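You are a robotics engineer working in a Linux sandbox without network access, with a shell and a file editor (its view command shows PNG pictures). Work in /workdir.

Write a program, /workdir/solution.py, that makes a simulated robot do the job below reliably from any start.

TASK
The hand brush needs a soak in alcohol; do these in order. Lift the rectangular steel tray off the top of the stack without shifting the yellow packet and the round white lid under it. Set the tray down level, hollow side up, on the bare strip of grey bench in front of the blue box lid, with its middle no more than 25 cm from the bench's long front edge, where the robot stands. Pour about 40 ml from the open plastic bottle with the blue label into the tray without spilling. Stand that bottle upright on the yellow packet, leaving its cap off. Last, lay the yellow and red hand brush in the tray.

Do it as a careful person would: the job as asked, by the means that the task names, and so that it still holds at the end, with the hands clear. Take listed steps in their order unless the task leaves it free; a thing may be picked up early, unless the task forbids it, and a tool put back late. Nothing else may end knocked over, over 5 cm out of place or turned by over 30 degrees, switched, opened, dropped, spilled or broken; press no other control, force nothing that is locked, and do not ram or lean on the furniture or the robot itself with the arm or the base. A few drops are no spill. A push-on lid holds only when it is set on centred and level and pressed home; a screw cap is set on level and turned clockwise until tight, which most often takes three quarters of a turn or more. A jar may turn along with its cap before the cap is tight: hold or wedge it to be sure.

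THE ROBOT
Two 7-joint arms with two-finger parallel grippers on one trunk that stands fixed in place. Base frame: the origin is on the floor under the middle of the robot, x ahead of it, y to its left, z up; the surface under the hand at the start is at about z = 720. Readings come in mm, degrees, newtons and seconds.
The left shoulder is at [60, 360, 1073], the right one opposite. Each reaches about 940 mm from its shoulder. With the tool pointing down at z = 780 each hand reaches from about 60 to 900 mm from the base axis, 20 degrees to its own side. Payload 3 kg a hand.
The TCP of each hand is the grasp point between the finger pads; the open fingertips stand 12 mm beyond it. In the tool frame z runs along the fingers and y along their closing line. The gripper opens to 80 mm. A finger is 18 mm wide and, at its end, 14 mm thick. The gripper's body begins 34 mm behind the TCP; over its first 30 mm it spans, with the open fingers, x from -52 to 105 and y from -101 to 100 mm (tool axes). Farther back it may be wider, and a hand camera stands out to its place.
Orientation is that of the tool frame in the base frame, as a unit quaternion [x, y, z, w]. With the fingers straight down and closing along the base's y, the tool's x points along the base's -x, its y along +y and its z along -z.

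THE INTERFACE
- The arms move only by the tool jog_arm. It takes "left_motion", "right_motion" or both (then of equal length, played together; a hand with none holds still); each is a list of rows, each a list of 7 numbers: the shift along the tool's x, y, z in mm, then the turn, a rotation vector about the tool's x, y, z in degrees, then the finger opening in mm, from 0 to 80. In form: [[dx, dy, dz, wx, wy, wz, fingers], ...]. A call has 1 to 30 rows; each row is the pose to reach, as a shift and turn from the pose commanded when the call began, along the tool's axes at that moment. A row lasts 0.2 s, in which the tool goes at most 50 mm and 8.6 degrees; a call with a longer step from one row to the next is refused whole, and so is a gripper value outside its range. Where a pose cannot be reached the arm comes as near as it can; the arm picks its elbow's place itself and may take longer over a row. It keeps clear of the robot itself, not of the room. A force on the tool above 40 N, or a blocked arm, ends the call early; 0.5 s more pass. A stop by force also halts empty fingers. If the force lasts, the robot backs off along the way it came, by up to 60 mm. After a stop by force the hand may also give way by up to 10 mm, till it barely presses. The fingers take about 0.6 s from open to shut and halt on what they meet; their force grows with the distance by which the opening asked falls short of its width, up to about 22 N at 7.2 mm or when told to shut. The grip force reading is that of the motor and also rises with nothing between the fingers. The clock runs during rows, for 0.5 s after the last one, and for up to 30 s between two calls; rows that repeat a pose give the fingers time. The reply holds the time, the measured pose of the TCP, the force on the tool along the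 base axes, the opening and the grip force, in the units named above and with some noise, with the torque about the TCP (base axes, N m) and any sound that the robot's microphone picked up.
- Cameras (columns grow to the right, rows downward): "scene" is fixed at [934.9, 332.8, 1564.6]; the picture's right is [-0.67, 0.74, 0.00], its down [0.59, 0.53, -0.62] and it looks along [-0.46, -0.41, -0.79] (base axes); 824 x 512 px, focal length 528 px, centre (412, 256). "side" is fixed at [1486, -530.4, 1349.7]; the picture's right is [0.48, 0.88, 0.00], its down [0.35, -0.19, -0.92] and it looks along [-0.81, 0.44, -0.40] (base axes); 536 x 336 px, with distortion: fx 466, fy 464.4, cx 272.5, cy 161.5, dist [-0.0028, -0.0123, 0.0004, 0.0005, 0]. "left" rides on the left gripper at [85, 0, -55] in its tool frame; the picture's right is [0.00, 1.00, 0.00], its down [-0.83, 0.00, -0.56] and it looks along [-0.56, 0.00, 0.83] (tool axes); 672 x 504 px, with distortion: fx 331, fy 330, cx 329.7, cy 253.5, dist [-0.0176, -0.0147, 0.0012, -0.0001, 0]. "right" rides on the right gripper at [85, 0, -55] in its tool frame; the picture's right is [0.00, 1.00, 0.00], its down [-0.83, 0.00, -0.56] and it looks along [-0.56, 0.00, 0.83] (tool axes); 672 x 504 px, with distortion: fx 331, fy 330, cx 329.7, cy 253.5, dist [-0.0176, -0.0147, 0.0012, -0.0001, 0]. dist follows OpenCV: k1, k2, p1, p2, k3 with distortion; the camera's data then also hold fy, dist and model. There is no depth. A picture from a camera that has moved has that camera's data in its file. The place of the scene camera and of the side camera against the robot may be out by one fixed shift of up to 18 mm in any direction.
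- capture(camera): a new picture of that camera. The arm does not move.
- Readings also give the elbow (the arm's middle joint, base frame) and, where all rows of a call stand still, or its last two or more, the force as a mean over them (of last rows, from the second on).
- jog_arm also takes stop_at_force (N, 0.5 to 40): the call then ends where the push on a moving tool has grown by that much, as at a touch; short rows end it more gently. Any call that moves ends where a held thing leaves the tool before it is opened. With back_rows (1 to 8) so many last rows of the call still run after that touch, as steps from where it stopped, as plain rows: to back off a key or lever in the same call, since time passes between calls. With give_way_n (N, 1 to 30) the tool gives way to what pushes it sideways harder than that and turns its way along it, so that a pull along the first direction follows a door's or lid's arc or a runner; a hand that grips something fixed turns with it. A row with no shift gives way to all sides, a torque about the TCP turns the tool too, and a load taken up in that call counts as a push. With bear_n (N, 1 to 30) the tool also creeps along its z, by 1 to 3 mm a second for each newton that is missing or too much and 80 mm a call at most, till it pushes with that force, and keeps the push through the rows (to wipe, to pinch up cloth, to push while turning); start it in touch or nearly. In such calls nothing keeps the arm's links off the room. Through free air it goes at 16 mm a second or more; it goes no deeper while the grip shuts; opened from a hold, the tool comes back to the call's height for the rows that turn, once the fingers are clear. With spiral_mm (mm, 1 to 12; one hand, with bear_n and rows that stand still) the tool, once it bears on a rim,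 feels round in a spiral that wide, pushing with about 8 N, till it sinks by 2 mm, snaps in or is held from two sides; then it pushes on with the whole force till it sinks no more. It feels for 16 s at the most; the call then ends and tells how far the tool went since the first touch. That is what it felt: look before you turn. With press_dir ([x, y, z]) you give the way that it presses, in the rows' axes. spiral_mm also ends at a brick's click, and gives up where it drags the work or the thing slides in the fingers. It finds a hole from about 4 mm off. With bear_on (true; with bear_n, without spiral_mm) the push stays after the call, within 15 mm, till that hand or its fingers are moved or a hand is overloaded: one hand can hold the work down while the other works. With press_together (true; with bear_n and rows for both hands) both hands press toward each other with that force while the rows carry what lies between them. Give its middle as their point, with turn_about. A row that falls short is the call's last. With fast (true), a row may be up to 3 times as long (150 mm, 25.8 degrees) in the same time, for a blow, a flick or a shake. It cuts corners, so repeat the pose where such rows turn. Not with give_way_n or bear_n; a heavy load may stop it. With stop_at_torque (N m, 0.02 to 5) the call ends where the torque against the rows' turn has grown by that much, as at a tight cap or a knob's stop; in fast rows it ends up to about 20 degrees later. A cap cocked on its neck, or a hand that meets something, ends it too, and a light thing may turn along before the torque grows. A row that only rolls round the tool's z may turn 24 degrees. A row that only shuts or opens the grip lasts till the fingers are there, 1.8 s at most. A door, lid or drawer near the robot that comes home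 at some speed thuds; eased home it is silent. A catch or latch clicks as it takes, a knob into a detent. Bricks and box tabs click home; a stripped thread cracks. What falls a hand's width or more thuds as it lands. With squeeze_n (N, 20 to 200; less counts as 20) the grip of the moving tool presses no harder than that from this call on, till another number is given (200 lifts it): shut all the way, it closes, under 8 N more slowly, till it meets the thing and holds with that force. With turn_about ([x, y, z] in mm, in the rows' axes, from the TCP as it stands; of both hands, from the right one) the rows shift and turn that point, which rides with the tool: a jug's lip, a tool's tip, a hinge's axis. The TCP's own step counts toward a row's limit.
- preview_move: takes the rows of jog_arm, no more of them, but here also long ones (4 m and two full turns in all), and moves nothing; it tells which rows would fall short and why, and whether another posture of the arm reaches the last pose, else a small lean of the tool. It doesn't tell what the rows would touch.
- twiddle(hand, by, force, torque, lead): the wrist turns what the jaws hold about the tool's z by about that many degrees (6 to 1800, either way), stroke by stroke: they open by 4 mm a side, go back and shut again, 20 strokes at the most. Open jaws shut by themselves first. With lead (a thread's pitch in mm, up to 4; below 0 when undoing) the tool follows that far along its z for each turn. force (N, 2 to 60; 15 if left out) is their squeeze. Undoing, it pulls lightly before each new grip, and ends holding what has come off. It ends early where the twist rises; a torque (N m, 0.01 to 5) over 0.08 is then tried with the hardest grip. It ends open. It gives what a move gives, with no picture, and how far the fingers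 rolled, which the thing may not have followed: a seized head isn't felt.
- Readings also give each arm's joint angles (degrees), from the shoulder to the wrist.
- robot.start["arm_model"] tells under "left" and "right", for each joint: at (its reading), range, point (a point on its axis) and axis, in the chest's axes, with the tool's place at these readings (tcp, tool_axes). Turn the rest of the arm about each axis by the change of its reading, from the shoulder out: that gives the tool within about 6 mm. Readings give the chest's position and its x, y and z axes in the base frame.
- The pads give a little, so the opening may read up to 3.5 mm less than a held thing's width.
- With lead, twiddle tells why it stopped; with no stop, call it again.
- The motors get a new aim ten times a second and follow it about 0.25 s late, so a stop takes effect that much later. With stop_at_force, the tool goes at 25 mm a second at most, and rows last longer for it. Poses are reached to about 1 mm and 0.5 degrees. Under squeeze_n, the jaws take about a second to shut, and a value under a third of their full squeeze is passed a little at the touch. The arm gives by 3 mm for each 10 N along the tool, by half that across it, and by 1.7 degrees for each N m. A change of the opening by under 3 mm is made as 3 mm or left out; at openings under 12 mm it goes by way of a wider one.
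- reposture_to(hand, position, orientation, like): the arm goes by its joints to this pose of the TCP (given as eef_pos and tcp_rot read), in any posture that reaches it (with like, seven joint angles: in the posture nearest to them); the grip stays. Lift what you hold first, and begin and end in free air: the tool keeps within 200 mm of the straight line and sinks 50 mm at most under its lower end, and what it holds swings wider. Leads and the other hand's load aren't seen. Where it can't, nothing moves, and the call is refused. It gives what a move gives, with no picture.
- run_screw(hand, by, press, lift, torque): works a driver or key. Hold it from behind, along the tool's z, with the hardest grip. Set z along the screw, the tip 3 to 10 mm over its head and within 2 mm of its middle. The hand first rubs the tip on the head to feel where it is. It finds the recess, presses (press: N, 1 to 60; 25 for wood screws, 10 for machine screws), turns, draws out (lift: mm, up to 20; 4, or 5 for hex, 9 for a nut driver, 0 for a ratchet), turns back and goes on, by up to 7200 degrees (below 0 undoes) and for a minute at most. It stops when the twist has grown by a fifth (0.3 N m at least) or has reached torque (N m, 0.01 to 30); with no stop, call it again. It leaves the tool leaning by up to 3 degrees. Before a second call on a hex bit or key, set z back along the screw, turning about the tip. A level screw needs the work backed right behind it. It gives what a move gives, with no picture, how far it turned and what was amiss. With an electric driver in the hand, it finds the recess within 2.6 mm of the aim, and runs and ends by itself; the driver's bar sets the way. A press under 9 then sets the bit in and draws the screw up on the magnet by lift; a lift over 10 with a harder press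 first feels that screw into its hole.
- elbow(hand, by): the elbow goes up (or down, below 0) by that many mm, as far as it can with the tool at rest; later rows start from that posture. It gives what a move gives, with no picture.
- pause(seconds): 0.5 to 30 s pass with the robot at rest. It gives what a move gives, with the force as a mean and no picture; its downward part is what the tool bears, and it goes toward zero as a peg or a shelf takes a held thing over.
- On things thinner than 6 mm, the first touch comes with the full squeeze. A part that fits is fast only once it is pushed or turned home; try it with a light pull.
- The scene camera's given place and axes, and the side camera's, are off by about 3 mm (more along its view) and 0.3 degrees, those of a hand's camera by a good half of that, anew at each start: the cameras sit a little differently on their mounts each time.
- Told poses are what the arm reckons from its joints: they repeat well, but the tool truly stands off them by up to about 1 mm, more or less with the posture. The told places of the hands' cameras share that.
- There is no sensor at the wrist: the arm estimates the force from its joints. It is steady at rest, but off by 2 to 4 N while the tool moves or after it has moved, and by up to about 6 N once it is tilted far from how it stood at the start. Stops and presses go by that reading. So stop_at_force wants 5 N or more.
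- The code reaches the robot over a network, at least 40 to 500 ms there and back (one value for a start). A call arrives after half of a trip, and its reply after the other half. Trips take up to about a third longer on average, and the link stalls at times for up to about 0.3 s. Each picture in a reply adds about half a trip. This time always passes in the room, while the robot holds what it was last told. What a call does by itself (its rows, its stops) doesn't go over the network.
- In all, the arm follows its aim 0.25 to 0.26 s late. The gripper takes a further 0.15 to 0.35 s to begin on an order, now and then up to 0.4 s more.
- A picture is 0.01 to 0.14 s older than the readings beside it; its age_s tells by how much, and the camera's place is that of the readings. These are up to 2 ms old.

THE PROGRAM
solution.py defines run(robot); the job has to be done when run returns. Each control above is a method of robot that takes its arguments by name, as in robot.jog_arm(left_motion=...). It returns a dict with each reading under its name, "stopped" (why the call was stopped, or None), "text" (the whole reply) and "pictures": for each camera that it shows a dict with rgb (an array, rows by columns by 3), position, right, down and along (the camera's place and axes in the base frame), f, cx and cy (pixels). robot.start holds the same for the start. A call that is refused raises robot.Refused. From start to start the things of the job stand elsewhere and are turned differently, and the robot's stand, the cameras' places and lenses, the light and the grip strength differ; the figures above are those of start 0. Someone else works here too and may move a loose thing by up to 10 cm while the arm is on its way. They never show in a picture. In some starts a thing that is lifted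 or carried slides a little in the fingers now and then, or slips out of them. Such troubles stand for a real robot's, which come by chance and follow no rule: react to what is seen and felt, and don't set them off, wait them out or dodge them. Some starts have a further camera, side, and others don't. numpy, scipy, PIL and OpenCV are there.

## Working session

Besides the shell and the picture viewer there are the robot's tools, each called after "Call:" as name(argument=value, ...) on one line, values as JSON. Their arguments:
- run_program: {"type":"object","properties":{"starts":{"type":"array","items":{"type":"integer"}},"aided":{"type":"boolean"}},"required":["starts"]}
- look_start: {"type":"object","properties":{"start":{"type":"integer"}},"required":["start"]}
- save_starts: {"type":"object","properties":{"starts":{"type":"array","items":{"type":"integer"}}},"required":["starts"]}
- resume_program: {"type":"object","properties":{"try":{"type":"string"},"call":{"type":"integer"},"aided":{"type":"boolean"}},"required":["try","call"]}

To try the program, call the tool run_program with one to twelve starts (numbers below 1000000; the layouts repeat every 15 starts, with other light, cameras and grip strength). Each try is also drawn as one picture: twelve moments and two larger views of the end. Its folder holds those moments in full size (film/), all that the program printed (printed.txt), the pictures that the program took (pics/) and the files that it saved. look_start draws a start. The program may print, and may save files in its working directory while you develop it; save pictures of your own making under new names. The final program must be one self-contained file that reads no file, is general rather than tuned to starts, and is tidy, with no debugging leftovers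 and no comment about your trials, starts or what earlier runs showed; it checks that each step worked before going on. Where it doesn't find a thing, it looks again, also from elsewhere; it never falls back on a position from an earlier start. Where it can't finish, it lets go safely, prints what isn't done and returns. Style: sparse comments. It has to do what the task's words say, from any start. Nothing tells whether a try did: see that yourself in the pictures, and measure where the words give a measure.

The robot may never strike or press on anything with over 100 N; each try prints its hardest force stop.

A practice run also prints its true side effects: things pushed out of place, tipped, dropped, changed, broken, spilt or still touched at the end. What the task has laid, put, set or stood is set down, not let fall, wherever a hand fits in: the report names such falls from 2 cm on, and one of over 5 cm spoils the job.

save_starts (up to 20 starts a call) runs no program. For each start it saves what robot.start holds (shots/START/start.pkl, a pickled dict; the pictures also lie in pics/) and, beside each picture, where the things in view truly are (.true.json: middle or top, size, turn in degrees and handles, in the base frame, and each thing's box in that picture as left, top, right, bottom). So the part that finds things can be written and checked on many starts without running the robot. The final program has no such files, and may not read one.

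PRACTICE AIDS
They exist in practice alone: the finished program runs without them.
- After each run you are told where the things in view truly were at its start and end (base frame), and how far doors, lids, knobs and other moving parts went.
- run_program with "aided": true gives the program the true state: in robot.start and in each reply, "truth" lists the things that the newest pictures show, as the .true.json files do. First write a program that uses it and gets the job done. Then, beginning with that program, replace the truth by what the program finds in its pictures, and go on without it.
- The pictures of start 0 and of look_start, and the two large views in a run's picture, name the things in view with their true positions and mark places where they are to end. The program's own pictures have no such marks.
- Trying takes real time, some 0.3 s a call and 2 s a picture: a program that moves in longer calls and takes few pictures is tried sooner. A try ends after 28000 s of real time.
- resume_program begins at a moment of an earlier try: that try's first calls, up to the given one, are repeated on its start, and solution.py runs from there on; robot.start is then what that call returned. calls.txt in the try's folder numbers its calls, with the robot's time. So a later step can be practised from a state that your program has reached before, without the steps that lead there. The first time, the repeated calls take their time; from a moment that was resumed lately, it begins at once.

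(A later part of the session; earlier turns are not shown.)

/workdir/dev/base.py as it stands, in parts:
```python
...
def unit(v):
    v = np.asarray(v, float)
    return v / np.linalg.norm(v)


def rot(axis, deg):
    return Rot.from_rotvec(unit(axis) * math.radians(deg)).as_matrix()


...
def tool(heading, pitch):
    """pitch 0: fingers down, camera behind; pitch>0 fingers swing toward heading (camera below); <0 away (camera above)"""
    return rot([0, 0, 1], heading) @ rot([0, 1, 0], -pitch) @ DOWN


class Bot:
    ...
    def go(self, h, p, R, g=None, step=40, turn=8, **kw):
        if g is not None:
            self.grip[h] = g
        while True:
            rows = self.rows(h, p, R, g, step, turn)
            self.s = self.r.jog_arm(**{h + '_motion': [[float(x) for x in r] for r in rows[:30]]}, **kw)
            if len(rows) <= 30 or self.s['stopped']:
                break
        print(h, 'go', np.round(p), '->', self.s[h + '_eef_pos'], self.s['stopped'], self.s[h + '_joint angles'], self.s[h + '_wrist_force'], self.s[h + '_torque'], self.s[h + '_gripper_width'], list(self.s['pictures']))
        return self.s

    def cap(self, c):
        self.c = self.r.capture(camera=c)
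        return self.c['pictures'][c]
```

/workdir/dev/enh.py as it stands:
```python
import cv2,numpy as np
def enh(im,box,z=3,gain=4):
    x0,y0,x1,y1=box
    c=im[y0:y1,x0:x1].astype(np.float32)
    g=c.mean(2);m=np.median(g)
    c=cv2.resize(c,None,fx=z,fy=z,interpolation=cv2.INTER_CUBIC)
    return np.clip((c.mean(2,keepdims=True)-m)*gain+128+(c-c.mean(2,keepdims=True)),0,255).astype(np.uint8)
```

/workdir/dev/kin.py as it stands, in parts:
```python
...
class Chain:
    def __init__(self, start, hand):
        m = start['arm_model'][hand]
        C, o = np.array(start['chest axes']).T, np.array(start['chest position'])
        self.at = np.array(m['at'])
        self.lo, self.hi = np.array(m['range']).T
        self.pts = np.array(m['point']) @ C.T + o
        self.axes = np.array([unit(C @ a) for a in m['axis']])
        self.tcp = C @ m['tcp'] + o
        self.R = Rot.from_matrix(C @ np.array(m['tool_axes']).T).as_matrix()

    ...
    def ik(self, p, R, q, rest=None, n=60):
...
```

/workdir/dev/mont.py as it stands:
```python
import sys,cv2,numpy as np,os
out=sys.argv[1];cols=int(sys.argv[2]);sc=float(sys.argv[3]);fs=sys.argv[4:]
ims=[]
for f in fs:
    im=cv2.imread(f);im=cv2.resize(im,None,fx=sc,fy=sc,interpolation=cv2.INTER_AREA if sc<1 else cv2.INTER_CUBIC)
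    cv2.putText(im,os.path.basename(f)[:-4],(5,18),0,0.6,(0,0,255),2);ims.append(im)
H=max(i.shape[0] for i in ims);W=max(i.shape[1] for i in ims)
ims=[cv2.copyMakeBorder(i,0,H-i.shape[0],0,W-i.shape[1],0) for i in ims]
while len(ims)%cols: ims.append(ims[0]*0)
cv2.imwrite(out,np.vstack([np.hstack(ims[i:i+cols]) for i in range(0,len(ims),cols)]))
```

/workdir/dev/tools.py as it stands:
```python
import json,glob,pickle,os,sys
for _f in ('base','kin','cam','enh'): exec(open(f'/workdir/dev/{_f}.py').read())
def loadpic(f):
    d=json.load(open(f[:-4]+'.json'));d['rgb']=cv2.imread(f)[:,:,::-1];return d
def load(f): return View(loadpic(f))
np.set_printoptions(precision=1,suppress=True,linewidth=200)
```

View /workdir/v/m.png

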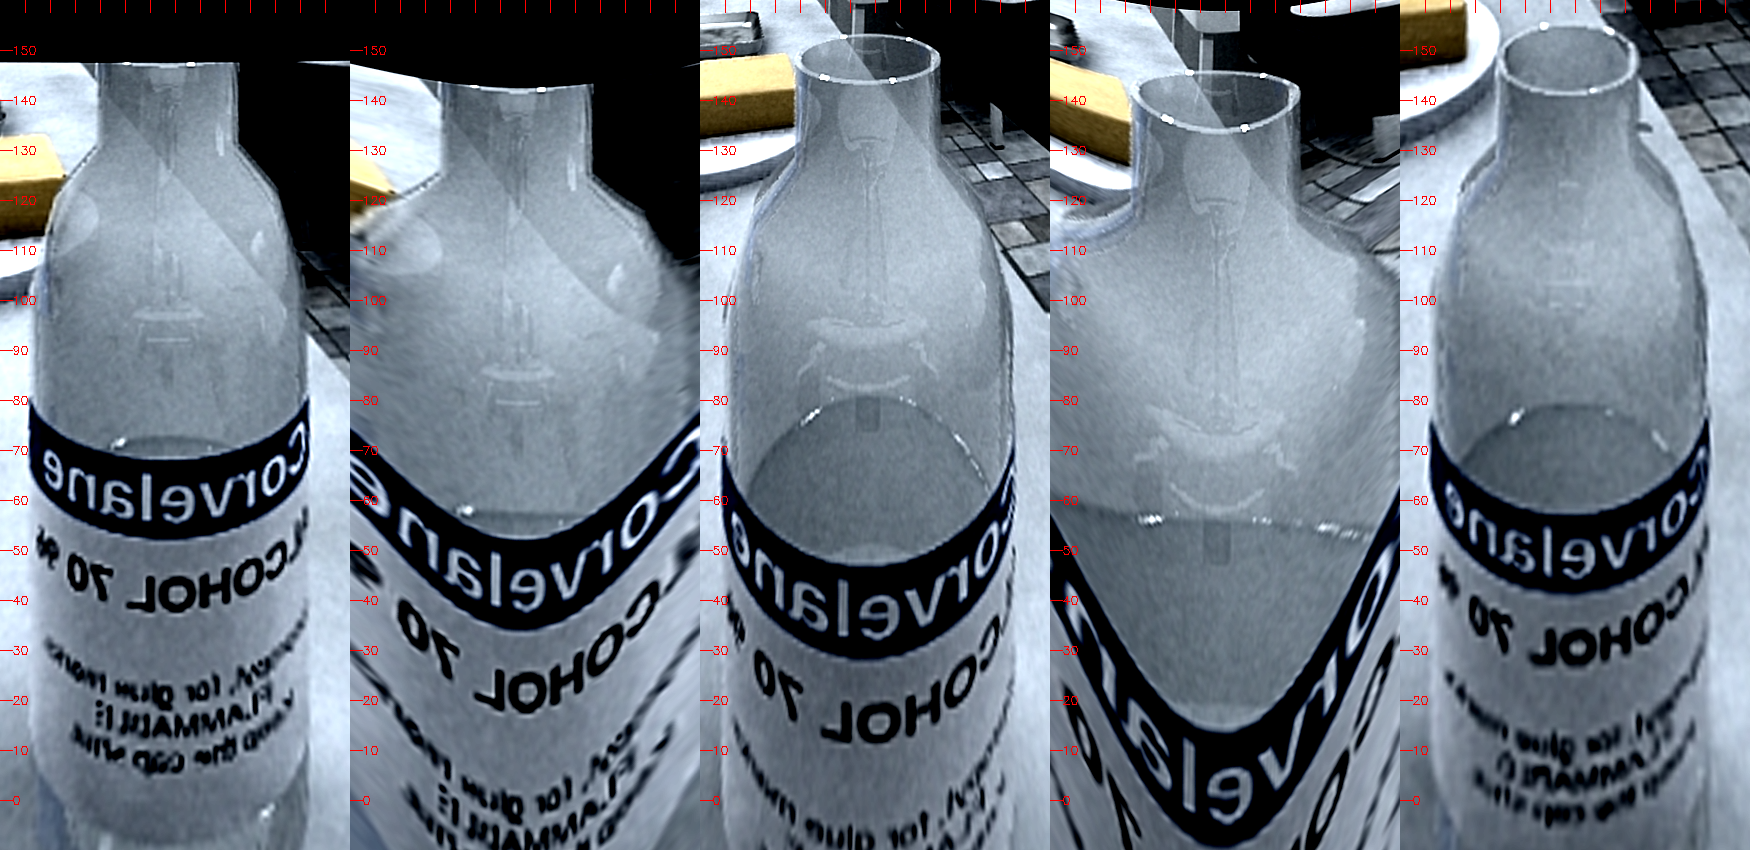

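```bash
cd /workdir; cat > /tmp/vol.py <<'EOF'
import numpy as np
Z=np.array([0,3,98,110,121,131,150.]);R=np.array([24,27,27,25.5,22,14,14.])
z=np.arange(1.5,150,0.25);r=np.interp(z,Z,R)-1.1
def V(th):
    t=np.radians(th)
    d=np.clip(((150-z)*np.cos(t)-r[-1]*np.sin(t))/np.sin(t)/r,-1,1)
    return (r*r*(np.arcsin(d)+d*np.sqrt(1-d*d)+np.pi/2)).sum()*0.25/1000
def H(v): return np.interp(v,np.cumsum(np.pi*r*r)*0.25/1000,z)
if __name__=='__main__':
  for th in list(range(40,70,5))+list(range(70,97,2)): print(th,round(V(th),1),round(H(V(th)),1))
EOF
python3 /tmp/vol.py | tr '\n' ';'
python3 - <<'EOF'
s=open('/workdir/dev/base.py').read()
s+='''
    def path(self, h, poses, g=None, **kw):
        for i in range(0, len(poses), 30):
            p0, R0 = self.pose(h)
            rows = [[*map(float, R0.T @ (p - p0)), *map(float, np.degrees(Rot.from_matrix(R0.T @ R).as_rotvec())), self.grip[h]] for p, R in poses[i:i + 30]]
            self.s = self.r.jog_arm(**{h + '_motion': rows}, **kw)
        print(h, 'path', np.round(poses[-1][0]), '->', self.s[h + '_eef_pos'], self.s['stopped'], self.s[h + '_joint angles'], self.s[h + '_wrist_force'], self.s[h + '_gripper_width'])


def side(h, pitch=0):
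    return tool(h + 180, -90 + pitch)


def look_at(cam, target):
    d = unit(np.asarray(target, float) - cam)
    h = math.degrees(math.atan2(d[1], d[0]))
    dip = -math.degrees(math.asin(d[2]))
    R = side(h, dip - 34.3)
    return np.asarray(cam, float) - R @ [85, 0, -55], R
'''
open('/workdir/dev/base.py','w').write(s)
EOF
cat > dev/ex3.py <<'EOF'

def run(robot):
    b = Bot(robot)
    b.s = robot.pause(seconds=0.5)
    b.grip = {'left': 80, 'right': 0}
    p, R = b.pose('right')
    H = 105
    u = np.array([math.cos(math.radians(H)), math.sin(math.radians(H)), 0])
    lip = R.T @ (np.array([393, -254, 950]) + 14 * u - p)
    tray = np.array([430, 269, 720.])
    def pose(th):
        t = math.radians(th)
        Rs = side(H, 15 + th)
        L = tray - 10 * u + [0, 0, max(150 * math.cos(t) + 13 * math.sin(t) + 28, 45) + max(0, 60 - th) * 0.6]
        return L - Rs @ lip, Rs
    b.go('left', *look_at(np.array([430, 480, 1000.]), tray + [0, 0, 50]))
    b.go('right', p + [0, 0, 10], R)
    b.go('right', *pose(0), step=25)
    def inspect():
        b.cap('right')
        c = tray - 24 * u + [0, 0, 64 + 50]
        b.go('left', *look_at(c + [0, 150, 130], c))
        b.cap('left')
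        b.go('left', *look_at(c + [0, 170, 50], c))
        b.cap('left')
        b.go('left', *look_at(tray + [60, 190, 150], tray + [0, 0, 30]))
        b.cap('left')
    inspect()
    for end in (78, 80, 82, 84, 86, 88):
        b.path('right', [pose(t) for t in list(np.arange(5, 70.1, 5)) + list(np.arange(71, end + 0.1, 1))])
        b.cap('left'); b.cap('right')
        s = robot.pause(seconds=4)
        q = Rot.from_quat(s['right_tcp_rot']).as_matrix()
        print('END', end, math.degrees(math.acos((q @ R.T)[2, 2])), s['right_wrist_force'], s['right_torque'], [t for t in b.c['truth'] if 'bottle' in t['name'] or 'dish' in t['name']])
        b.cap('left')
        b.path('right', [pose(t) for t in np.linspace(end, 0, 18)[1:]])
        inspect()
EOF
cat dev/base.py dev/ex3.py > solution.py
```

```text
40 258.4 138.9;45 256.4 135.1;50 253.1 129.1;55 248.1 123.3;60 240.7 117.9;65 230.0 111.4;70 213.6 102.8;72 204.4 98.3;74 192.8 92.8;76 178.0 85.8;78 160.5 77.5;80 141.8 68.6;82 122.5 59.5;84 103.0 50.2;86 83.9 41.1;88 65.4 32.4;90 48.0 24.1;92 32.2 16.6;94 18.7 10.2;96 9.4 5.8;
```

Call:
resume_program(try="004_start2", call=39, aided=true)

```text
start 2: the program ran to its end; ended at 173 s after 90 calls; force stops 0; side effects: alcohol bottle is still touched; picture: runs/005_start2/film.png
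truly, at the start (base frame, mm): steel dish for used swabs middle [430.0, 50.0, 771.0], turned -90.0 degrees; bench front top [428.0, 220.0, 720.0], turned -90.0 degrees; alcohol refill bottle middle [393.0, -254.0, 795.0], turned 8.0 degrees; yellow taped packet middle [430.0, 50.0, 747.0], turned -90.0 degrees; yellow hand brush middle [870.0, 112.0, 732.0], turned -73.0 degrees; blue screw cap middle [550.0, -200.0, 728.0], turned -90.0 degrees; white pail lid middle [430.0, 50.0, 726.0], turned -90.0 degrees; cream brush cup middle [660.0, -520.0, 768.0], turned -90.0 degrees; white wipe middle [825.0, -41.0, 750.0], its own corners [[820.0, 37.0, 747.0], [758.0, -105.0, 721.0], [872.0, -129.0, 720.0], [844.0, 31.0, 744.0]], 58% lying open
truly, at the end (base frame, mm): steel dish for used swabs middle [430.0, 269.0, 729.0], turned -90.0 degrees; bench front top [428.0, 220.0, 720.0], turned -90.0 degrees; alcohol refill bottle middle [436.0, 245.0, 859.0], turned 9.0 degrees; yellow taped packet middle [430.0, 50.0, 747.0], turned -90.0 degrees; yellow hand brush middle [870.0, 112.0, 732.0], turned -73.0 degrees; white pail lid middle [430.0, 50.0, 726.0], turned -90.0 degrees; black right sandal middle [766.0, 309.0, 760.0], turned 136.0 degrees; pale blue toothbrush middle [765.0, 141.0, 727.0], turned 95.0 degrees
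1.2, 1.0, -2.7] [-0.22, -0.15, 0.18] 79.7 []
left go [436. 337. 820.] -> [443.3, 413.6, 930.7] None [42.2, -98.7, -110.5, 158.6, -58.3, 42.3, -208.6] [-1.3, 1.7, -1.9] [-0.18, -0.08, 0.16] 79.7 []
left go [472. 402. 788.] -> [443.4, 412.3, 929.8] None [42.4, -98.6, -110.7, 158.7, -58.6, 42.0, -208.5] [-1.8, 2.1, -1.3] [-0.16, -0.1, 0.18] 79.7 []
right path [449. 198. 785.] -> [448.6, 198.0, 784.4] None [86.5, 57.6, -37.7, 85.6, 28.8, 55.9, 117.6] [-0.7, 2.4, 0.4] 53.0
END 86 86.21662011633322 [-0.8, 2.2, 0.5] [-0.16, -0.1, -0.05] [{'name': 'steel dish for used swabs', 'centre': [430.0, 269.0, 729.0], 'size': [130.0, 90.0, 18.0], 'yaw': -90.0, 'tilt': 0, 'foot_top_z': [720.0, 738.0]}, {'name': 'alcohol refill bottle', 'centre': [452.0, 186.0, 780.0], 'size': [54.0, 53.0, 150.0], 'yaw': 15.0, 'tilt': 86, 'foot_top_z': [745.0, 814.0]}]
right path [437. 242. 872.] -> [437.1, 242.7, 872.5] None [48.2, 40.5, -0.4, 103.8, 109.0, 59.1, 34.9] [4.2, 0.9, -0.2] 53.0
left go [436. 351. 873.] -> [443.8, 411.0, 929.7] None [42.6, -98.5, -110.8, 158.7, -58.8, 41.7, -208.4] [0.2, 1.2, -3.1] [-0.24, -0.2, -0.04] 79.7 []
left go [436. 337. 820.] -> [444.2, 409.5, 929.7] None [42.8, -98.5, -110.9, 158.8, -59.0, 41.5, -208.2] [-0.8, 2.1, -2.7] [-0.21, -0.18, 0.08] 79.7 []
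left go [472. 402. 788.] -> [444.9, 409.0, 929.7] None [43.0, -98.8, -110.9, 158.6, -58.7, 41.7, -208.7] [-0.5, 3.2, -2.7] [-0.34, -0.13, 0.04] 79.7 []
right path [449. 199. 782.] -> [448.5, 199.0, 781.9] None [87.1, 59.2, -38.8, 83.7, 28.3, 57.9, 118.7] [1.0, 0.4, -2.1] 53.0
END 88 88.12635586996704 [1.2, 0.3, -2.1] [0.15, 0.05, 0.0] [{'name': 'steel dish for used swabs', 'centre': [430.0, 269.0, 729.0], 'size': [130.0, 90.0, 18.0], 'yaw': -90.0, 'tilt': 0, 'foot_top_z': [720.0, 738.0]}, {'name': 'alcohol refill bottle', 'centre': [451.0, 187.0, 777.0], 'size': [54.0, 53.0, 150.0], 'yaw': 15.0, 'tilt': 87, 'foot_top_z': [745.0, 810.0]}]
right path [437. 242. 872.] -> [437.4, 241.5, 872.2] None [48.4, 40.4, -0.7, 104.1, 109.3, 59.3, 34.6] [2.0, -0.5, -0.7] 53.0
left go [436. 351. 873.] -> [444.3, 408.0, 929.6] None [42.9, -98.8, -111.0, 158.7, -58.8, 41.6, -208.7] [-1.1, 1.2, -1.6] [-0.26, -0.05, 0.19] 79.7 []
left go [436. 337. 820.] -> [445.1, 406.4, 929.7] None [43.3, -98.7, -111.1, 158.7, -59.0, 41.3, -208.4] [-0.9, 1.5, -2.0] [-0.3, -0.12, 0.09] 79.7 []
left go [472. 402. 788.] -> [445.6, 405.0, 928.6] None [43.6, -98.8, -111.1, 158.5, -58.9, 41.6, -208.8] [-1.2, 1.3, -2.6] [-0.27, -0.22, 0.26] 79.7 []
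```

```bash
cd /workdir; grep -v "^left go" runs/005_start2/printed.txt | cut -c1-150 | head -12; grep END runs/005_start2/printed.txt | cut -c1-70;  ls runs/005_start2/pics/*.png | xargs -n1 basename | tr '\n' ' '
```

```text
right go [ 394. -257.  898.] -> [393.5, -257.1, 897.2] None [-7.0, 12.9, -5.1, 146.7, 60.2, 85.9, 17.7] [2.2, 0.0, -2.8] [0.21, 0.03, 0.01] 53.0 []
right go [437. 242. 872.] -> [436.3, 242.9, 872.8] None [30.5, 42.8, 20.6, 103.1, 100.5, 49.2, 32.4] [2.9, 1.0, -1.5] [-0.19, 0.09, 0.14] 53.0 []
right path [449. 197. 796.] -> [449.3, 197.0, 796.5] None [80.6, 50.0, -29.4, 92.6, 27.5, 46.7, 115.3] [1.3, 0.8, -1.1] 53.0
END 78 78.03030466351483 [1.3, 0.8, -1.2] [-0.03, 0.02, 0.05] [{'name': 'steel dish for used swabs', 'centre': [430.0, 269.0, 729.0], 'size': [130.0, 
right path [437. 242. 872.] -> [437.7, 242.4, 871.6] None [40.0, 41.1, 9.2, 103.3, 105.0, 54.5, 34.0] [2.3, 0.6, -1.4] 53.0
right path [449. 197. 793.] -> [449.2, 197.2, 792.7] None [82.8, 52.2, -32.4, 90.8, 29.3, 49.3, 115.0] [2.0, 2.5, 0.4] 53.0
END 80 79.68621769022653 [2.1, 2.4, 0.3] [-0.06, 0.27, -0.05] [{'name': 'steel dish for used swabs', 'centre': [430.0, 269.0, 729.0], 'size': [130.0, 
right path [437. 242. 872.] -> [436.4, 243.0, 872.3] None [43.4, 40.6, 5.3, 103.6, 106.7, 56.0, 34.2] [3.1, -0.4, -2.9] 53.0
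right path [449. 197. 791.] -> [449.2, 198.0, 789.3] None [83.7, 53.7, -33.6, 89.3, 28.6, 51.0, 115.9] [2.3, 3.2, -2.5] 53.0
END 82 81.65639834342315 [2.3, 2.8, -2.4] [-0.23, 0.26, -0.03] [{'name': 'steel dish for used swabs', 'centre': [430.0, 269.0, 729.0], 'size': [130.0,
right path [437. 242. 872.] -> [438.0, 242.4, 872.5] None [44.4, 40.6, 4.1, 103.6, 107.3, 56.8, 34.4] [1.7, -0.2, -0.6] 53.0
right path [449. 198. 788.] -> [449.3, 197.6, 787.2] None [85.8, 56.0, -36.6, 87.5, 29.9, 53.7, 116.1] [1.1, 0.6, -0.2] 53.0
END 78 78.03030466351483 [1.3, 0.8, -1.2] [-0.03, 0.02, 0.05] [{'name'
END 80 79.68621769022653 [2.1, 2.4, 0.3] [-0.06, 0.27, -0.05] [{'name'
END 82 81.65639834342315 [2.3, 2.8, -2.4] [-0.23, 0.26, -0.03] [{'name
END 84 83.84213348626248 [1.1, 0.8, -0.4] [-0.06, 0.1, -0.04] [{'name'
END 86 86.21662011633322 [-0.8, 2.2, 0.5] [-0.16, -0.1, -0.05] [{'name
END 88 88.12635586996704 [1.2, 0.3, -2.1] [0.15, 0.05, 0.0] [{'name': 
046_right.png 054_right.png 056_left.png 058_left.png 060_left.png 063_left.png 064_right.png 067_left.png 069_right.png 072_left.png 074_left.png 076_left.png 079_left.png 080_right.png 083_left.png 085_right.png 088_left.png 090_left.png 092_left.png 095_left.png 096_right.png 098_left.png 101_right.png 103_left.png 106_left.png 108_left.png 111_left.png 112_right.png 114_left.png 117_right.png 119_left.png 121_left.png 123_left.png 126_left.png 127_right.png 129_left.png 132_right.png 134_left.png 136_left.png 138_left.png 142_left.png 143_right.png 145_left.png 148_right.png 150_left.png 152_left.png 154_left.png 
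```

```bash
cd /workdir; P=runs/005_start2/pics; python3 dev/mont.py v/m.png 2 1 $P/111_left.png $P/112_right.png $P/142_left.png $P/143_right.png
python3 - <<'EOF'
exec(open('/workdir/dev/enh.py').read())
P='/workdir/runs/005_start2/pics/'
a=[enh(cv2.imread(P+f'{k:03d}_right.png'),(210,170,460,504),1.7) for k in (54,69,85,101,117,132,148,148)]
cv2.imwrite('/workdir/v/m2.png',np.vstack([np.hstack(a[:4]),np.hstack(a[4:])]))
EOF
```

```text
(no output)
```

View /workdir/v/m.png

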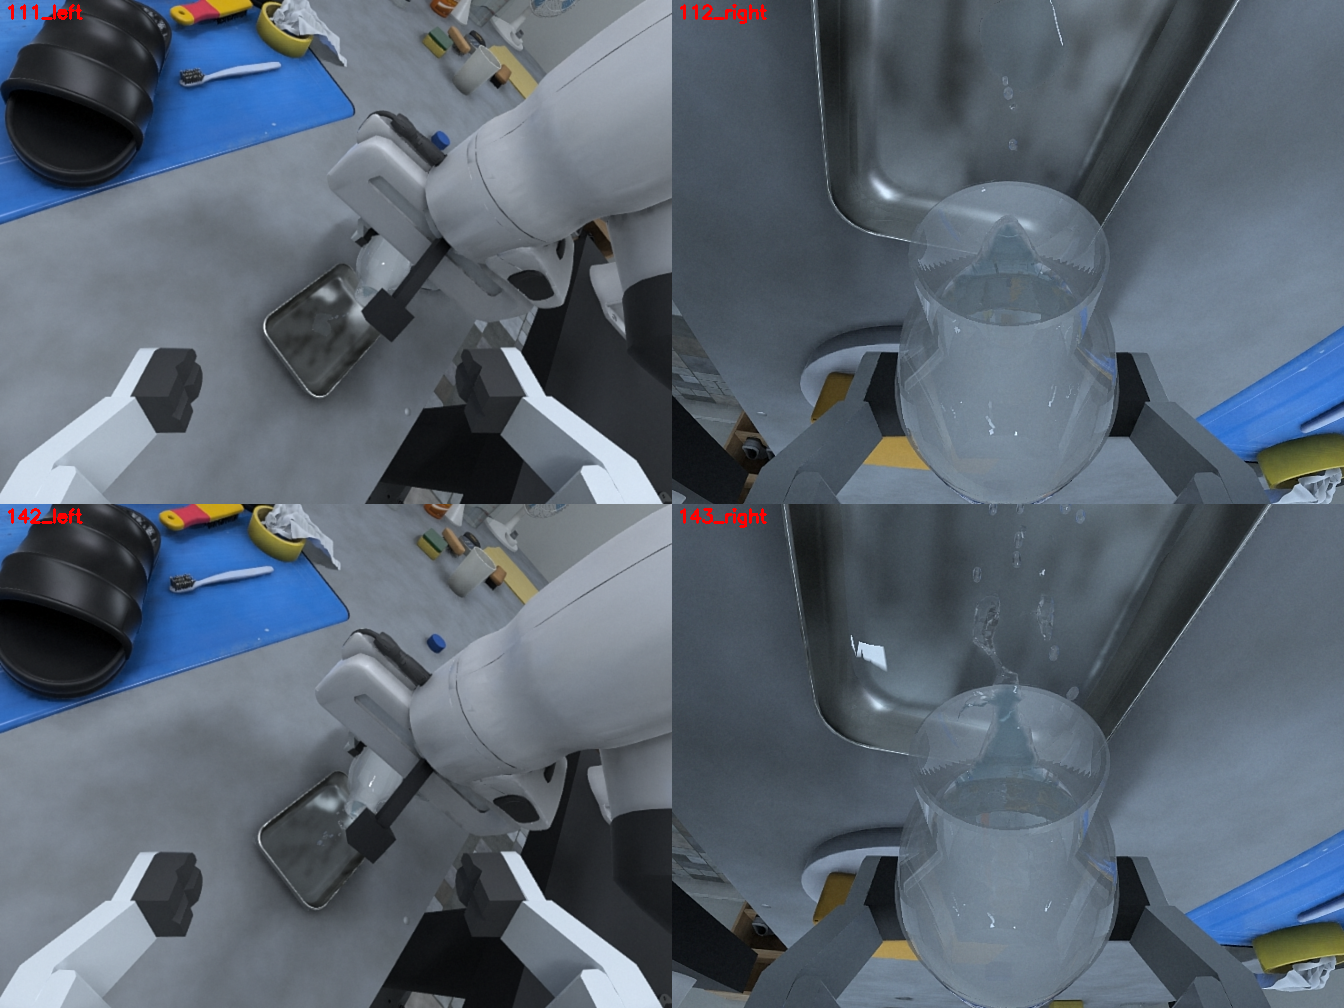

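View /workdir/v/m2.png

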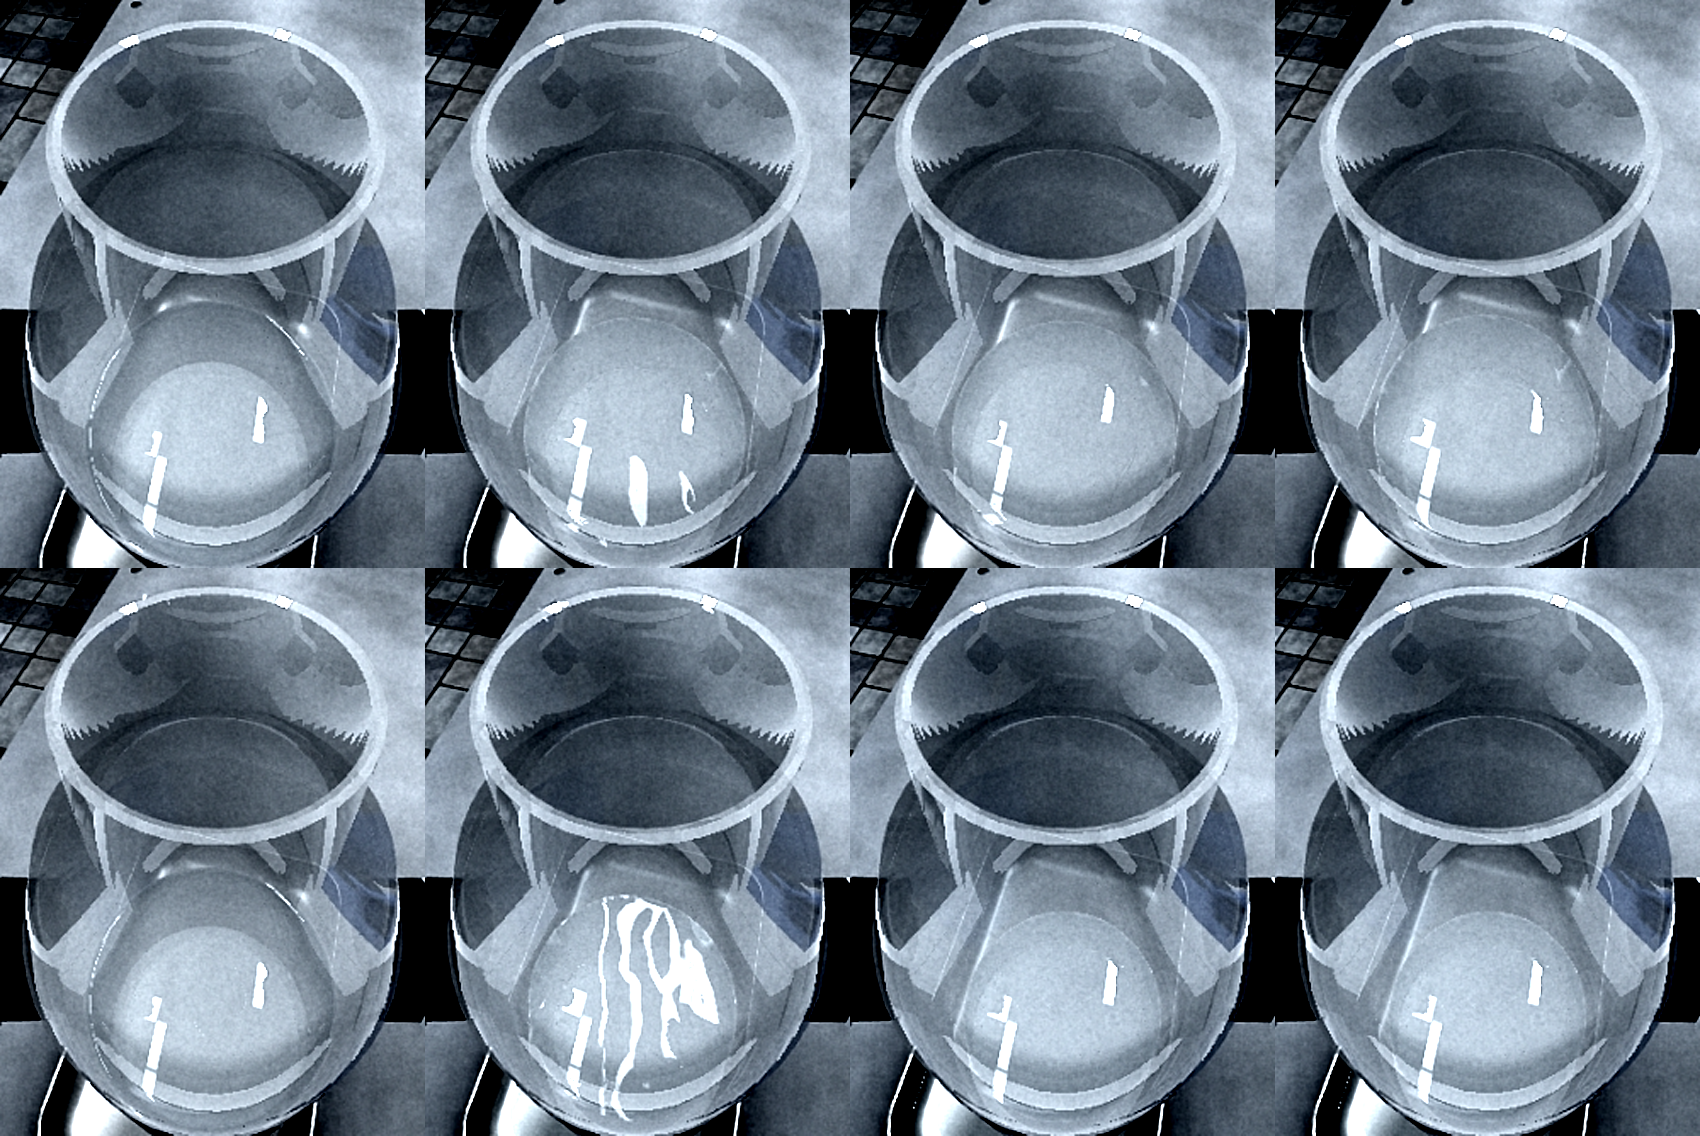

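```bash
cd /workdir; cat > /tmp/t2.py <<'EOF'
exec(open('dev/tools.py').read())
np.set_printoptions(precision=0)
st=pickle.load(open('shots/0/start.pkl','rb'))
ch=Chain(st,'left')
for c in [(870,112),(820,12)]:
  a=np.array([math.cos(math.radians(107)),math.sin(math.radians(107))])
  for s in (0,20):
    p=np.r_[np.array(c)+s*a,743]
    for hd in (-73,107):
      for pitch in (0,10,20,30):
        res=None
        for roll in (0,5,8,10,12,14,16,18,20,25):
            R=rot([*a,0],-roll)@tool(hd,pitch if hd<0 else -pitch)
            for q0 in ([15,60,0,60,0,80,-55 if hd<0 else 110],[15,70,20,50,-60,80,100],[15,70,-20,50,60,80,100],[15,70,0,50,0,80,-200]):
                q,ok=ch.ik(p,R,q0,rest=np.array(q0))
                if ok and q[3]>33 and np.minimum(q-ch.lo,ch.hi-q).min()>3: res=(roll,q);break
            if res:break
        print(c,s,hd,pitch,res,R[:,2]*100)
ch=Chain(st,'right')
for p in [(468,290),(418,190)]:
  for H in (110,120,135,150):
    u=np.array([math.cos(math.radians(H)),math.sin(math.radians(H)),0])
    q=np.array([10,40,25,110,80,60,30.])
    for th,back,z in ((0,25,870),(45,55,830),(90,75,780)):
        q,ok=ch.ik(np.r_[p,z]-back*u,side(H,15+th),q,rest=np.array([30,40,10,110,0,60,30.]))
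        print(p,H,th,ok,q,end=' | ')
    print()
EOF
python3 /tmp/t2.py
```

```text
(870, 112) 0 -73 0 (25, array([ 23.,  82., -10.,  41., -10.,  39., -43.])) [ 40.  12. -91.]
(870, 112) 0 -73 10 (16, array([ 17.,  82.,   0.,  39.,  -1.,  41., -57.])) [ 31.  -9. -95.]
(870, 112) 0 -73 20 (10, array([ 12.,  83.,   9.,  38.,   6.,  41., -67.])) [ 26. -28. -93.]
(870, 112) 0 -73 30 (5, array([  8.,  86.,  16.,  34.,  13.,  44., -76.])) [ 22. -46. -86.]
(870, 112) 0 107 0 None [ 40.  12. -91.]
(870, 112) 0 107 10 (16, array([ 31.,  88., -38.,  35.,  46.,  46., 111.])) [ 31.  -9. -95.]
(870, 112) 0 107 20 (10, array([ 15.,  83.,   1.,  37.,  16.,  42., 110.])) [ 26. -28. -93.]
(870, 112) 0 107 30 (5, array([ 10.,  86.,  11.,  34.,  20.,  45., 103.])) [ 22. -46. -86.]
(870, 112) 20 -73 0 (18, array([ 20.,  81.,  -6.,  40.,  -7.,  45., -49.])) [ 30.   9. -95.]
(870, 112) 20 -73 10 (10, array([ 15.,  83.,   2.,  36.,   1.,  48., -60.])) [ 21. -12. -97.]
(870, 112) 20 -73 20 (5, array([ 10.,  83.,  10.,  37.,   8.,  47., -69.])) [ 18. -30. -94.]
(870, 112) 20 -73 30 (5, array([  5.,  79.,  17.,  47.,  14.,  39., -79.])) [ 22. -46. -86.]
(870, 112) 20 107 0 (25, array([ 41.,  87., -50.,  49.,  48.,  40., 115.])) [ 40.  12. -91.]
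(870, 112) 20 107 10 (12, array([ 20.,  80.,  -9.,  42.,  15.,  44., 116.])) [ 25. -11. -96.]
(870, 112) 20 107 20 (5, array([ 13.,  83.,   3.,  36.,  17.,  48., 109.])) [ 18. -30. -94.]
(870, 112) 20 107 30 (5, array([ 8., 79., 11., 46., 22., 40., 99.])) [ 22. -46. -86.]
(820, 12) 0 -73 0 (20, array([ 30.,  82.,  -8.,  38.,  -9.,  47., -38.])) [ 33.  10. -94.]
(820, 12) 0 -73 10 (10, array([ 24.,  81.,   1.,  38.,  -0.,  47., -50.])) [ 21. -12. -97.]
(820, 12) 0 -73 20 (5, array([ 19.,  79.,   9.,  44.,   7.,  41., -59.])) [ 18. -30. -94.]
(820, 12) 0 -73 30 (0, array([ 14.,  79.,  17.,  47.,  14.,  39., -68.])) [ 15. -48. -87.]
(820, 12) 0 107 0 None [ 40.  12. -91.]
(820, 12) 0 107 10 (16, array([ 44.,  85., -42.,  46.,  51.,  43., 115.])) [ 31.  -9. -95.]
(820, 12) 0 107 20 (5, array([ 35.,  83., -30.,  41.,  54.,  49., 108.])) [ 18. -30. -94.]
(820, 12) 0 107 30 (0, array([ 18.,  79.,   8.,  46.,  25.,  40., 108.])) [ 15. -48. -87.]
(820, 12) 20 -73 0 (12, array([ 26.,  82.,  -4.,  35.,  -5.,  54., -44.])) [ 20.   6. -98.]
(820, 12) 20 -73 10 (5, array([ 21.,  79.,   3.,  41.,   2.,  50., -53.])) [ 13. -14. -98.]
(820, 12) 20 -73 20 (0, array([ 16.,  77.,  10.,  46.,   9.,  45., -61.])) [ 10. -33. -94.]
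(820, 12) 20 -73 30 (0, array([ 11.,  75.,  18.,  55.,  14.,  36., -70.])) [ 15. -48. -87.]
(820, 12) 20 107 0 (25, array([  23.,   73.,    4.,   55.,  -34.,   37., -204.])) [ 40.  12. -91.]
(820, 12) 20 107 10 (5, array([ 37.,  85., -37.,  38.,  49.,  56., 115.])) [ 13. -14. -98.]
(820, 12) 20 107 20 (0, array([ 21.,  77.,  -0.,  46.,  22.,  47., 115.])) [ 10. -33. -94.]
(820, 12) 20 107 30 (0, array([ 16.,  74.,   9.,  55.,  27.,  37., 105.])) [ 15. -48. -87.]
(468, 290) 110 0 True [14. 58. 42. 91. 71. 39. 44.] | (468, 290) 110 45 True [43. 46. 10. 92. 36. 33. 90.] | (468, 290) 110 90 False [ 75.  63. -29.  68.  16.  62. 119.] | 
(468, 290) 120 0 True [16. 61. 39. 83. 58. 50. 52.] | (468, 290) 120 45 True [41. 49. 12. 85. 31. 41. 85.] | (468, 290) 120 90 True [ 70.  62. -22.  67.   7.  59. 114.] | 
(468, 290) 135 0 True [21. 70. 36. 64. 44. 69. 60.] | (468, 290) 135 45 True [39. 56. 14. 72. 23. 54. 78.] | (468, 290) 135 90 True [ 65.  63. -16.  65.  -1.  56. 103.] | 
(468, 290) 150 0 False [22. 86. 55. 42. 14. 87. 70.] | (468, 290) 150 45 True [39. 67. 16. 51. 16. 71. 70.] | (468, 290) 150 90 True [ 62.  65. -11.  62.  -6.  54.  91.] | 
(418, 190) 110 0 True [ 13.  40.  32. 114.  89.  51.  30.] | (418, 190) 110 45 True [ 35.  32.  16. 117.  47.  24.  76.] | (418, 190) 110 90 True [ 85.  47. -33. 104.  17.  45. 115.] | 
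(418, 190) 120 0 True [ 10.  45.  34. 109.  73.  55.  37.] | (418, 190) 120 45 True [ 34.  34.  16. 113.  40.  32.  72.] | (418, 190) 120 90 True [ 80.  46. -29. 103.  11.  42. 110.] | 
(418, 190) 135 0 True [11. 51. 33. 97. 54. 67. 46.] | (418, 190) 135 45 True [ 33.  38.  16. 104.  31.  43.  66.] | (418, 190) 135 90 True [ 74.  45. -23. 102.   2.  38. 100.] | 
(418, 190) 150 0 True [16. 60. 31. 80. 41. 82. 51.] | (418, 190) 150 45 True [33. 44. 16. 94. 23. 54. 60.] | (418, 190) 150 90 True [ 69.  45. -17. 100.  -5.  35.  90.] | 
```

```bash
cd /workdir; cat > dev/aid1.py <<'EOF'

UP = np.array([0, 0, 1.0])
BENCH = 720.0


def flat(deg):
    return np.array([math.cos(math.radians(deg)), math.sin(math.radians(deg)), 0])


def angle(A, B):
    return math.degrees(Rot.from_matrix(A.T @ B).magnitude())


class Arm:
    def __init__(self, job, name):
        self.job, self.robot, self.name = job, job.robot, name
        self.chain = Chain(self.robot.start, name)
        self.opening = 80
        self.read(self.robot.start)
        self.aim = self.p, self.R

    def read(self, r):
        n = self.name
        self.p, self.R = np.array(r[n + '_eef_pos']), Rot.from_quat(r[n + '_tcp_rot']).as_matrix()
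        self.q, self.width = np.array(r[n + '_joint angles']), r[n + '_gripper_width']
        self.force = np.array(r[n + '_wrist_force'])
        self.stopped = r['stopped']
        self.reply = r

    def settle(self, r, p, R):
        self.read(r)
        ok = not self.stopped and np.linalg.norm(self.p - p) < 3.5 and angle(self.R, R) < 1.5
        self.aim = (p, R) if ok else (self.p, self.R)
        extra = r['text'].split('chest axes')[1].split('\n')[1:]
        print(f"{r['time']:.0f} {self.name} {np.round(p)} d={np.round(self.p - p, 1)} a={angle(self.R, R):.1f} q={np.round(self.q)} F={self.force} w={self.width}", '' if ok else f'NOT OK {self.stopped}', *extra)
        return ok

    def follow(self, poses, **how):
        for i in range(0, len(poses), 30):
            part = poses[i:i + 30]
            p0, R0 = self.aim
            rows = [[*(R0.T @ (p - p0)).tolist(), *Rot.from_matrix(R0.T @ R).as_rotvec(degrees=True).tolist(), self.opening] for p, R in part]
            if not self.settle(self.robot.jog_arm(**{self.name + '_motion': rows}, **how), *part[-1]):
                return False
        return True

    def move(self, p, R=None, step=35, turn=7, **how):
        p0, R0 = self.aim
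        p = np.asarray(p, float)
        w = Rot.from_matrix(R0.T @ (R0 if R is None else R)).as_rotvec()
        n = max(1, math.ceil(np.linalg.norm(p - p0) / step), math.ceil(math.degrees(np.linalg.norm(w)) / turn))
        return self.follow([(p0 + (p - p0) * k / n, R0 @ Rot.from_rotvec(w * k / n).as_matrix()) for k in range(1, n + 1)], **how)

    def grip(self, opening):
        self.opening = opening
        self.follow([self.aim] * 3)

    def travel(self, p, R, rest):
        p = np.asarray(p, float)
        q, ok = self.chain.ik(p, R, rest, np.array(rest, float))
        r = self.robot.reposture_to(hand=self.name, position=p.tolist(), orientation=Rot.from_matrix(R).as_quat().tolist(), like=q.tolist())
        print('like', np.round(q), ok)
        return self.settle(r, p, R)


def volume(tilt):
    z = np.arange(1.5, 150, 0.25)
    r = np.interp(z, [0, 3, 98, 110, 121, 131, 150], [24, 27, 27, 25.5, 22, 14, 14]) - 1.1
    t = math.radians(tilt)
    d = np.clip(((150 - z) / math.tan(t) - r[-1]) / r, -1, 1)
    return (r * r * (np.arcsin(d) + d * np.sqrt(1 - d * d) + np.pi / 2)).sum() * 0.25e-3


class Job:
    def __init__(self, robot):
        self.robot = robot
        self.left, self.right = Arm(self, 'left'), Arm(self, 'right')
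        self.T = {t['name']: t for t in robot.start['truth']}
        self.log = []

    def shot(self, cam, tag):
        r = self.robot.capture(camera=cam)
        for t in r['truth']:
            o = self.T.get(t['name'])
            if o and 'centre' in t and t['name'] in NAMES.values() and np.abs(np.subtract(o['centre'], t['centre'])).max() > 3:
                print('   moved', t['name'], t['centre'], t['yaw'], t['tilt'])
            self.T[t['name']] = t
        self.log.append(dict(tag=tag, cam=cam, truth={k: self.T.get(v) for k, v in NAMES.items()}, position=list(r['pictures'][cam]['position'])))
        import json
        json.dump(self.log, open('log.json', 'w'))
        print('  shot', tag)

    def at(self, k):
        return np.array(self.T[NAMES[k]]['centre'])


NAMES = dict(tray='steel dish for used swabs', bottle='alcohol refill bottle', packet='yellow taped packet', brush='yellow hand brush')
REST = dict(left=[15, 10, 10, 140, 0, 40, 0], right=[-15, 25, 0, 130, 50, 90, 10])
TAPER = 8


def run(robot):
    j = Job(robot)
    L, Rt = j.left, j.right
    Rt.travel(*look_at(np.array([400, -620, 1100.]), [400, -260, 740]), REST['right'])
    L.travel([400, 60, 1040], tool(0, -12), REST['left'])
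    j.shot('left', 'L1'); j.shot('right', 'R1'); j.shot('scene', 'S1')
    L.move([420, 20, 1000], tool(-90, 12))
    j.shot('left', 'L2')
    Rt.move(*look_at(np.array([520, -480, 1080.]), [390, -200, 740]))
    j.shot('right', 'R2')
    # tray
    for k in range(4):
        t = j.at('tray')
        L.move([t[0], t[1], 930], tool(-90, 0))
        j.shot('left', 'T1')
        t, b = j.at('tray'), j.at('bottle')
        yaw = (j.T[NAMES['tray']]['yaw'] + 180) % 180 - 180
        along, across = flat(yaw), flat(yaw + 90)
        best = None
        for out, half, hd in ((-across, 45, yaw), (across, 45, yaw), (-along, 65, yaw + 90), (-along, 65, yaw - 90), (along, 65, yaw + 90), (along, 65, yaw - 90)):
            R = rot(np.cross(UP, out), TAPER) @ tool(hd, 0)
            g = t + out * (half - 1.5) + [0, 0, 10]
            d = R.T @ (np.r_[b[:2], g[2] + 70] - g)
            gap = np.linalg.norm(np.maximum(0, [max(-60 - d[0], d[0] - 105), abs(d[1]) - 103])) - 27
            if best is None or min(gap, 30) > min(best[0], 30):
                best = gap, g, R, out
        gap, g, R, out = best
        print('gap', gap)
        L.opening = 26
        L.move([g[0], g[1], 930], R)
        L.move(g - R[:, 2] * 45, R)
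        j.shot('left', 'T2')
        if np.abs(j.at('tray') - t).max() > 3:
            L.move([g[0], g[1], 930], R)
            continue
        L.move(g, R, step=10)
        L.grip(0)
        j.shot('left', 'T3')
        L.move(g + [0, 0, 14], step=5)
        j.shot('left', 'T4')
        e = j.T['bench front']['top'][0] - 130
        goal = np.array([e + 165, j.at('packet')[1] + 240, 729])
        d = goal - t
        ok = L.move(g + [d[0], d[1], 14], step=20) and L.move(g + d + [0, 0, 14], step=10)
        j.shot('left', 'T5')
        L.move(g + d + [0, 0, -5], step=1.5, stop_at_force=5)
        L.grip(24)
        L.move(L.aim[0] - R[:, 2] * 40, step=10)
        L.opening = 80
        L.move([goal[0], goal[1], 900], tool(-90, 0))
        j.shot('left', 'T6')
        if np.abs(j.at('tray') - goal).max() < 15:
            break
    L.move([480, 480, 1020], tool(-90, 0))
    # bottle
    for k in range(4):
        b = j.at('bottle')
        H = 90 - 0.15 * (b[0] - 400)
        u, Rs = flat(H), side(H, 15)
        g = np.array([b[0], b[1], BENCH + 88]) - 3 * u
        Rt.move(g - 150 * u + [0, 0, 130], Rs)
        j.shot('right', 'B0')
        if np.abs(j.at('bottle') - b).max() > 3: continue
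        Rt.move(g - 150 * u + [0, 0, 30], Rs)
        j.shot('right', 'B1')
        if np.abs(j.at('bottle') - b).max() > 3: continue
        Rt.move(g - 110 * u + [0, 0, 25], Rs, step=20)
        j.shot('right', 'B2')
        if np.abs(j.at('bottle') - b).max() > 3: continue
        Rt.move(g - 60 * u + [0, 0, 5], Rs, step=20)
        j.shot('right', 'B3')
        if np.abs(j.at('bottle') - b).max() > 3:
            Rt.move(g - 150 * u + [0, 0, 130], Rs)
            continue
        Rt.move(g, step=10)
        j.shot('right', 'B4')
        Rt.grip(0)
        j.shot('right', 'B5')
        break
    Rg = Rt.R
    lip = Rg.T @ (np.array([b[0], b[1], 870]) + 14 * u - Rt.p)
    foot = Rg.T @ (np.array([b[0], b[1], 720]) - Rt.p)
    Rt.move(g + [0, 0, 15], step=5)
    j.shot('right', 'B6')
    Rt.move(g + [0, 0, 65], step=12)
    tray = j.at('tray') * [1, 1, 0] + [0, 0, 720]
    H = 128
    u = flat(H)

    def pose(th):
        t = math.radians(th)
        R = side(H, 15 + th)
        P = tray - 5 * u + [0, 0, max(150 * math.cos(t) + 13 * math.sin(t) + 24, 42) + max(0, 60 - th) * 0.7]
        return P - R @ lip, R

    Rt.move(*pose(0), step=22, turn=4)
    j.shot('right', 'B7')

    def inspect(tag):
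        c = Rt.p + Rt.R @ foot + [0, 0, 50]
        for k, (back, up) in enumerate(((200, 200), (230, 110))):
            R = tool(-70, 56 - math.degrees(math.atan2(up, back)) - 6)
            cam = c - back * flat(-70) + [0, 0, up]
            L.move(cam - R @ [85, 0, -55], R)
            j.shot('left', tag + str(k))
        L.move([480, 500, 1020], tool(-90, 0))

    inspect('I')
    end = 88
    Rt.follow([pose(t) for t in list(np.arange(4, 64.1, 4))])
    a = 64
    for e in range(66, end + 1, 2):
        Rt.follow([pose(t) for t in np.linspace(a, e, 6)[1:]] + [pose(e)] * 5)
        j.shot('right', f'P{e}')
        a = e
    Rt.read(robot.pause(seconds=5))
    print('END', math.degrees(math.acos((Rt.R @ Rg.T)[2, 2])))
    j.shot('right', 'P')
    Rt.follow([pose(t) for t in np.linspace(end, 0, 24)[1:]])
    robot.pause(seconds=2)
    j.shot('right', 'B8')
    inspect('J')
    pk = j.at('packet')
    H = 110
    u, Rs = flat(H), side(H, 15)
    g = np.array([pk[0], pk[1], 762]) - Rs @ foot
    Rt.move(g + [0, 0, 25], Rs, step=22, turn=4)
    Rt.move(g + [0, 0, 8], Rs, step=8)
    Rt.move(g + [0, 0, -8], Rs, step=1.5, stop_at_force=5)
    Rt.grip(80)
    j.shot('right', 'C4')
    Rt.move(g - 60 * u + [0, 0, 5], Rs, step=15)
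    j.shot('right', 'C3')
    Rt.move(g - 110 * u + [0, 0, 25], Rs, step=20)
    j.shot('right', 'C2')
    Rt.move(g - 150 * u + [0, 0, 30], Rs, step=20)
    j.shot('right', 'C1')
    Rt.move([420, -350, 1000], side(100, 15))
    # brush
    L.opening = 80
    for k in range(4):
        c = j.at('brush')
        L.travel([c[0] - 40, c[1] + 10, 920], tool(-10, 0), [20, 50, 0, 70, 0, 60, 0])
        j.shot('left', 'H1')
        c = j.at('brush')
        yaw = j.T[NAMES['brush']]['yaw']
        a = -flat(yaw)
        R = rot(a, -15) @ tool(yaw, 7)
        g = np.r_[c[:2], 743] + 15 * a
        L.move(g - R[:, 2] * 120, R)
        j.shot('left', 'H2')
        if np.abs(j.at('brush') - c).max() > 3: continue
        L.opening = 44
        L.move(g - R[:, 2] * 45, R, step=20)
        j.shot('left', 'H3')
        if np.abs(j.at('brush') - c).max() > 3:
            L.move(g - R[:, 2] * 150, R)
            continue
        L.move(g, R, step=6)
        j.shot('left', 'H4'); j.shot('scene', 'H4s')
        L.grip(0)
        j.shot('left', 'H5')
        L.move(g + [0, 0, 20], step=6)
        j.shot('left', 'H6')
        L.move(g - R[:, 2] * 100, step=15)
        break
    tray = j.at('tray')
    R2 = rot(UP, -90 - yaw) @ R
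    g = np.r_[tray[:2], 746] + [0, 22 + 15, 0]
    L.move(g + [0, 0, 90], R2, step=25)
    j.shot('left', 'H7')
    L.move(g + [0, 0, 15], R2, step=15)
    L.move(g + [0, 0, -8], R2, step=1.5, stop_at_force=5)
    j.shot('left', 'H8')
    L.grip(42)
    L.move(L.aim[0] - R2[:, 2] * 50, step=10)
    L.opening = 80
    L.move([tray[0], tray[1], 900], tool(-90, 0))
    j.shot('left', 'H9')
    L.move([480, 450, 1020], tool(-90, 0))
EOF
cat dev/base.py dev/kin.py dev/aid1.py > solution.py
```

```text
(no output)
```

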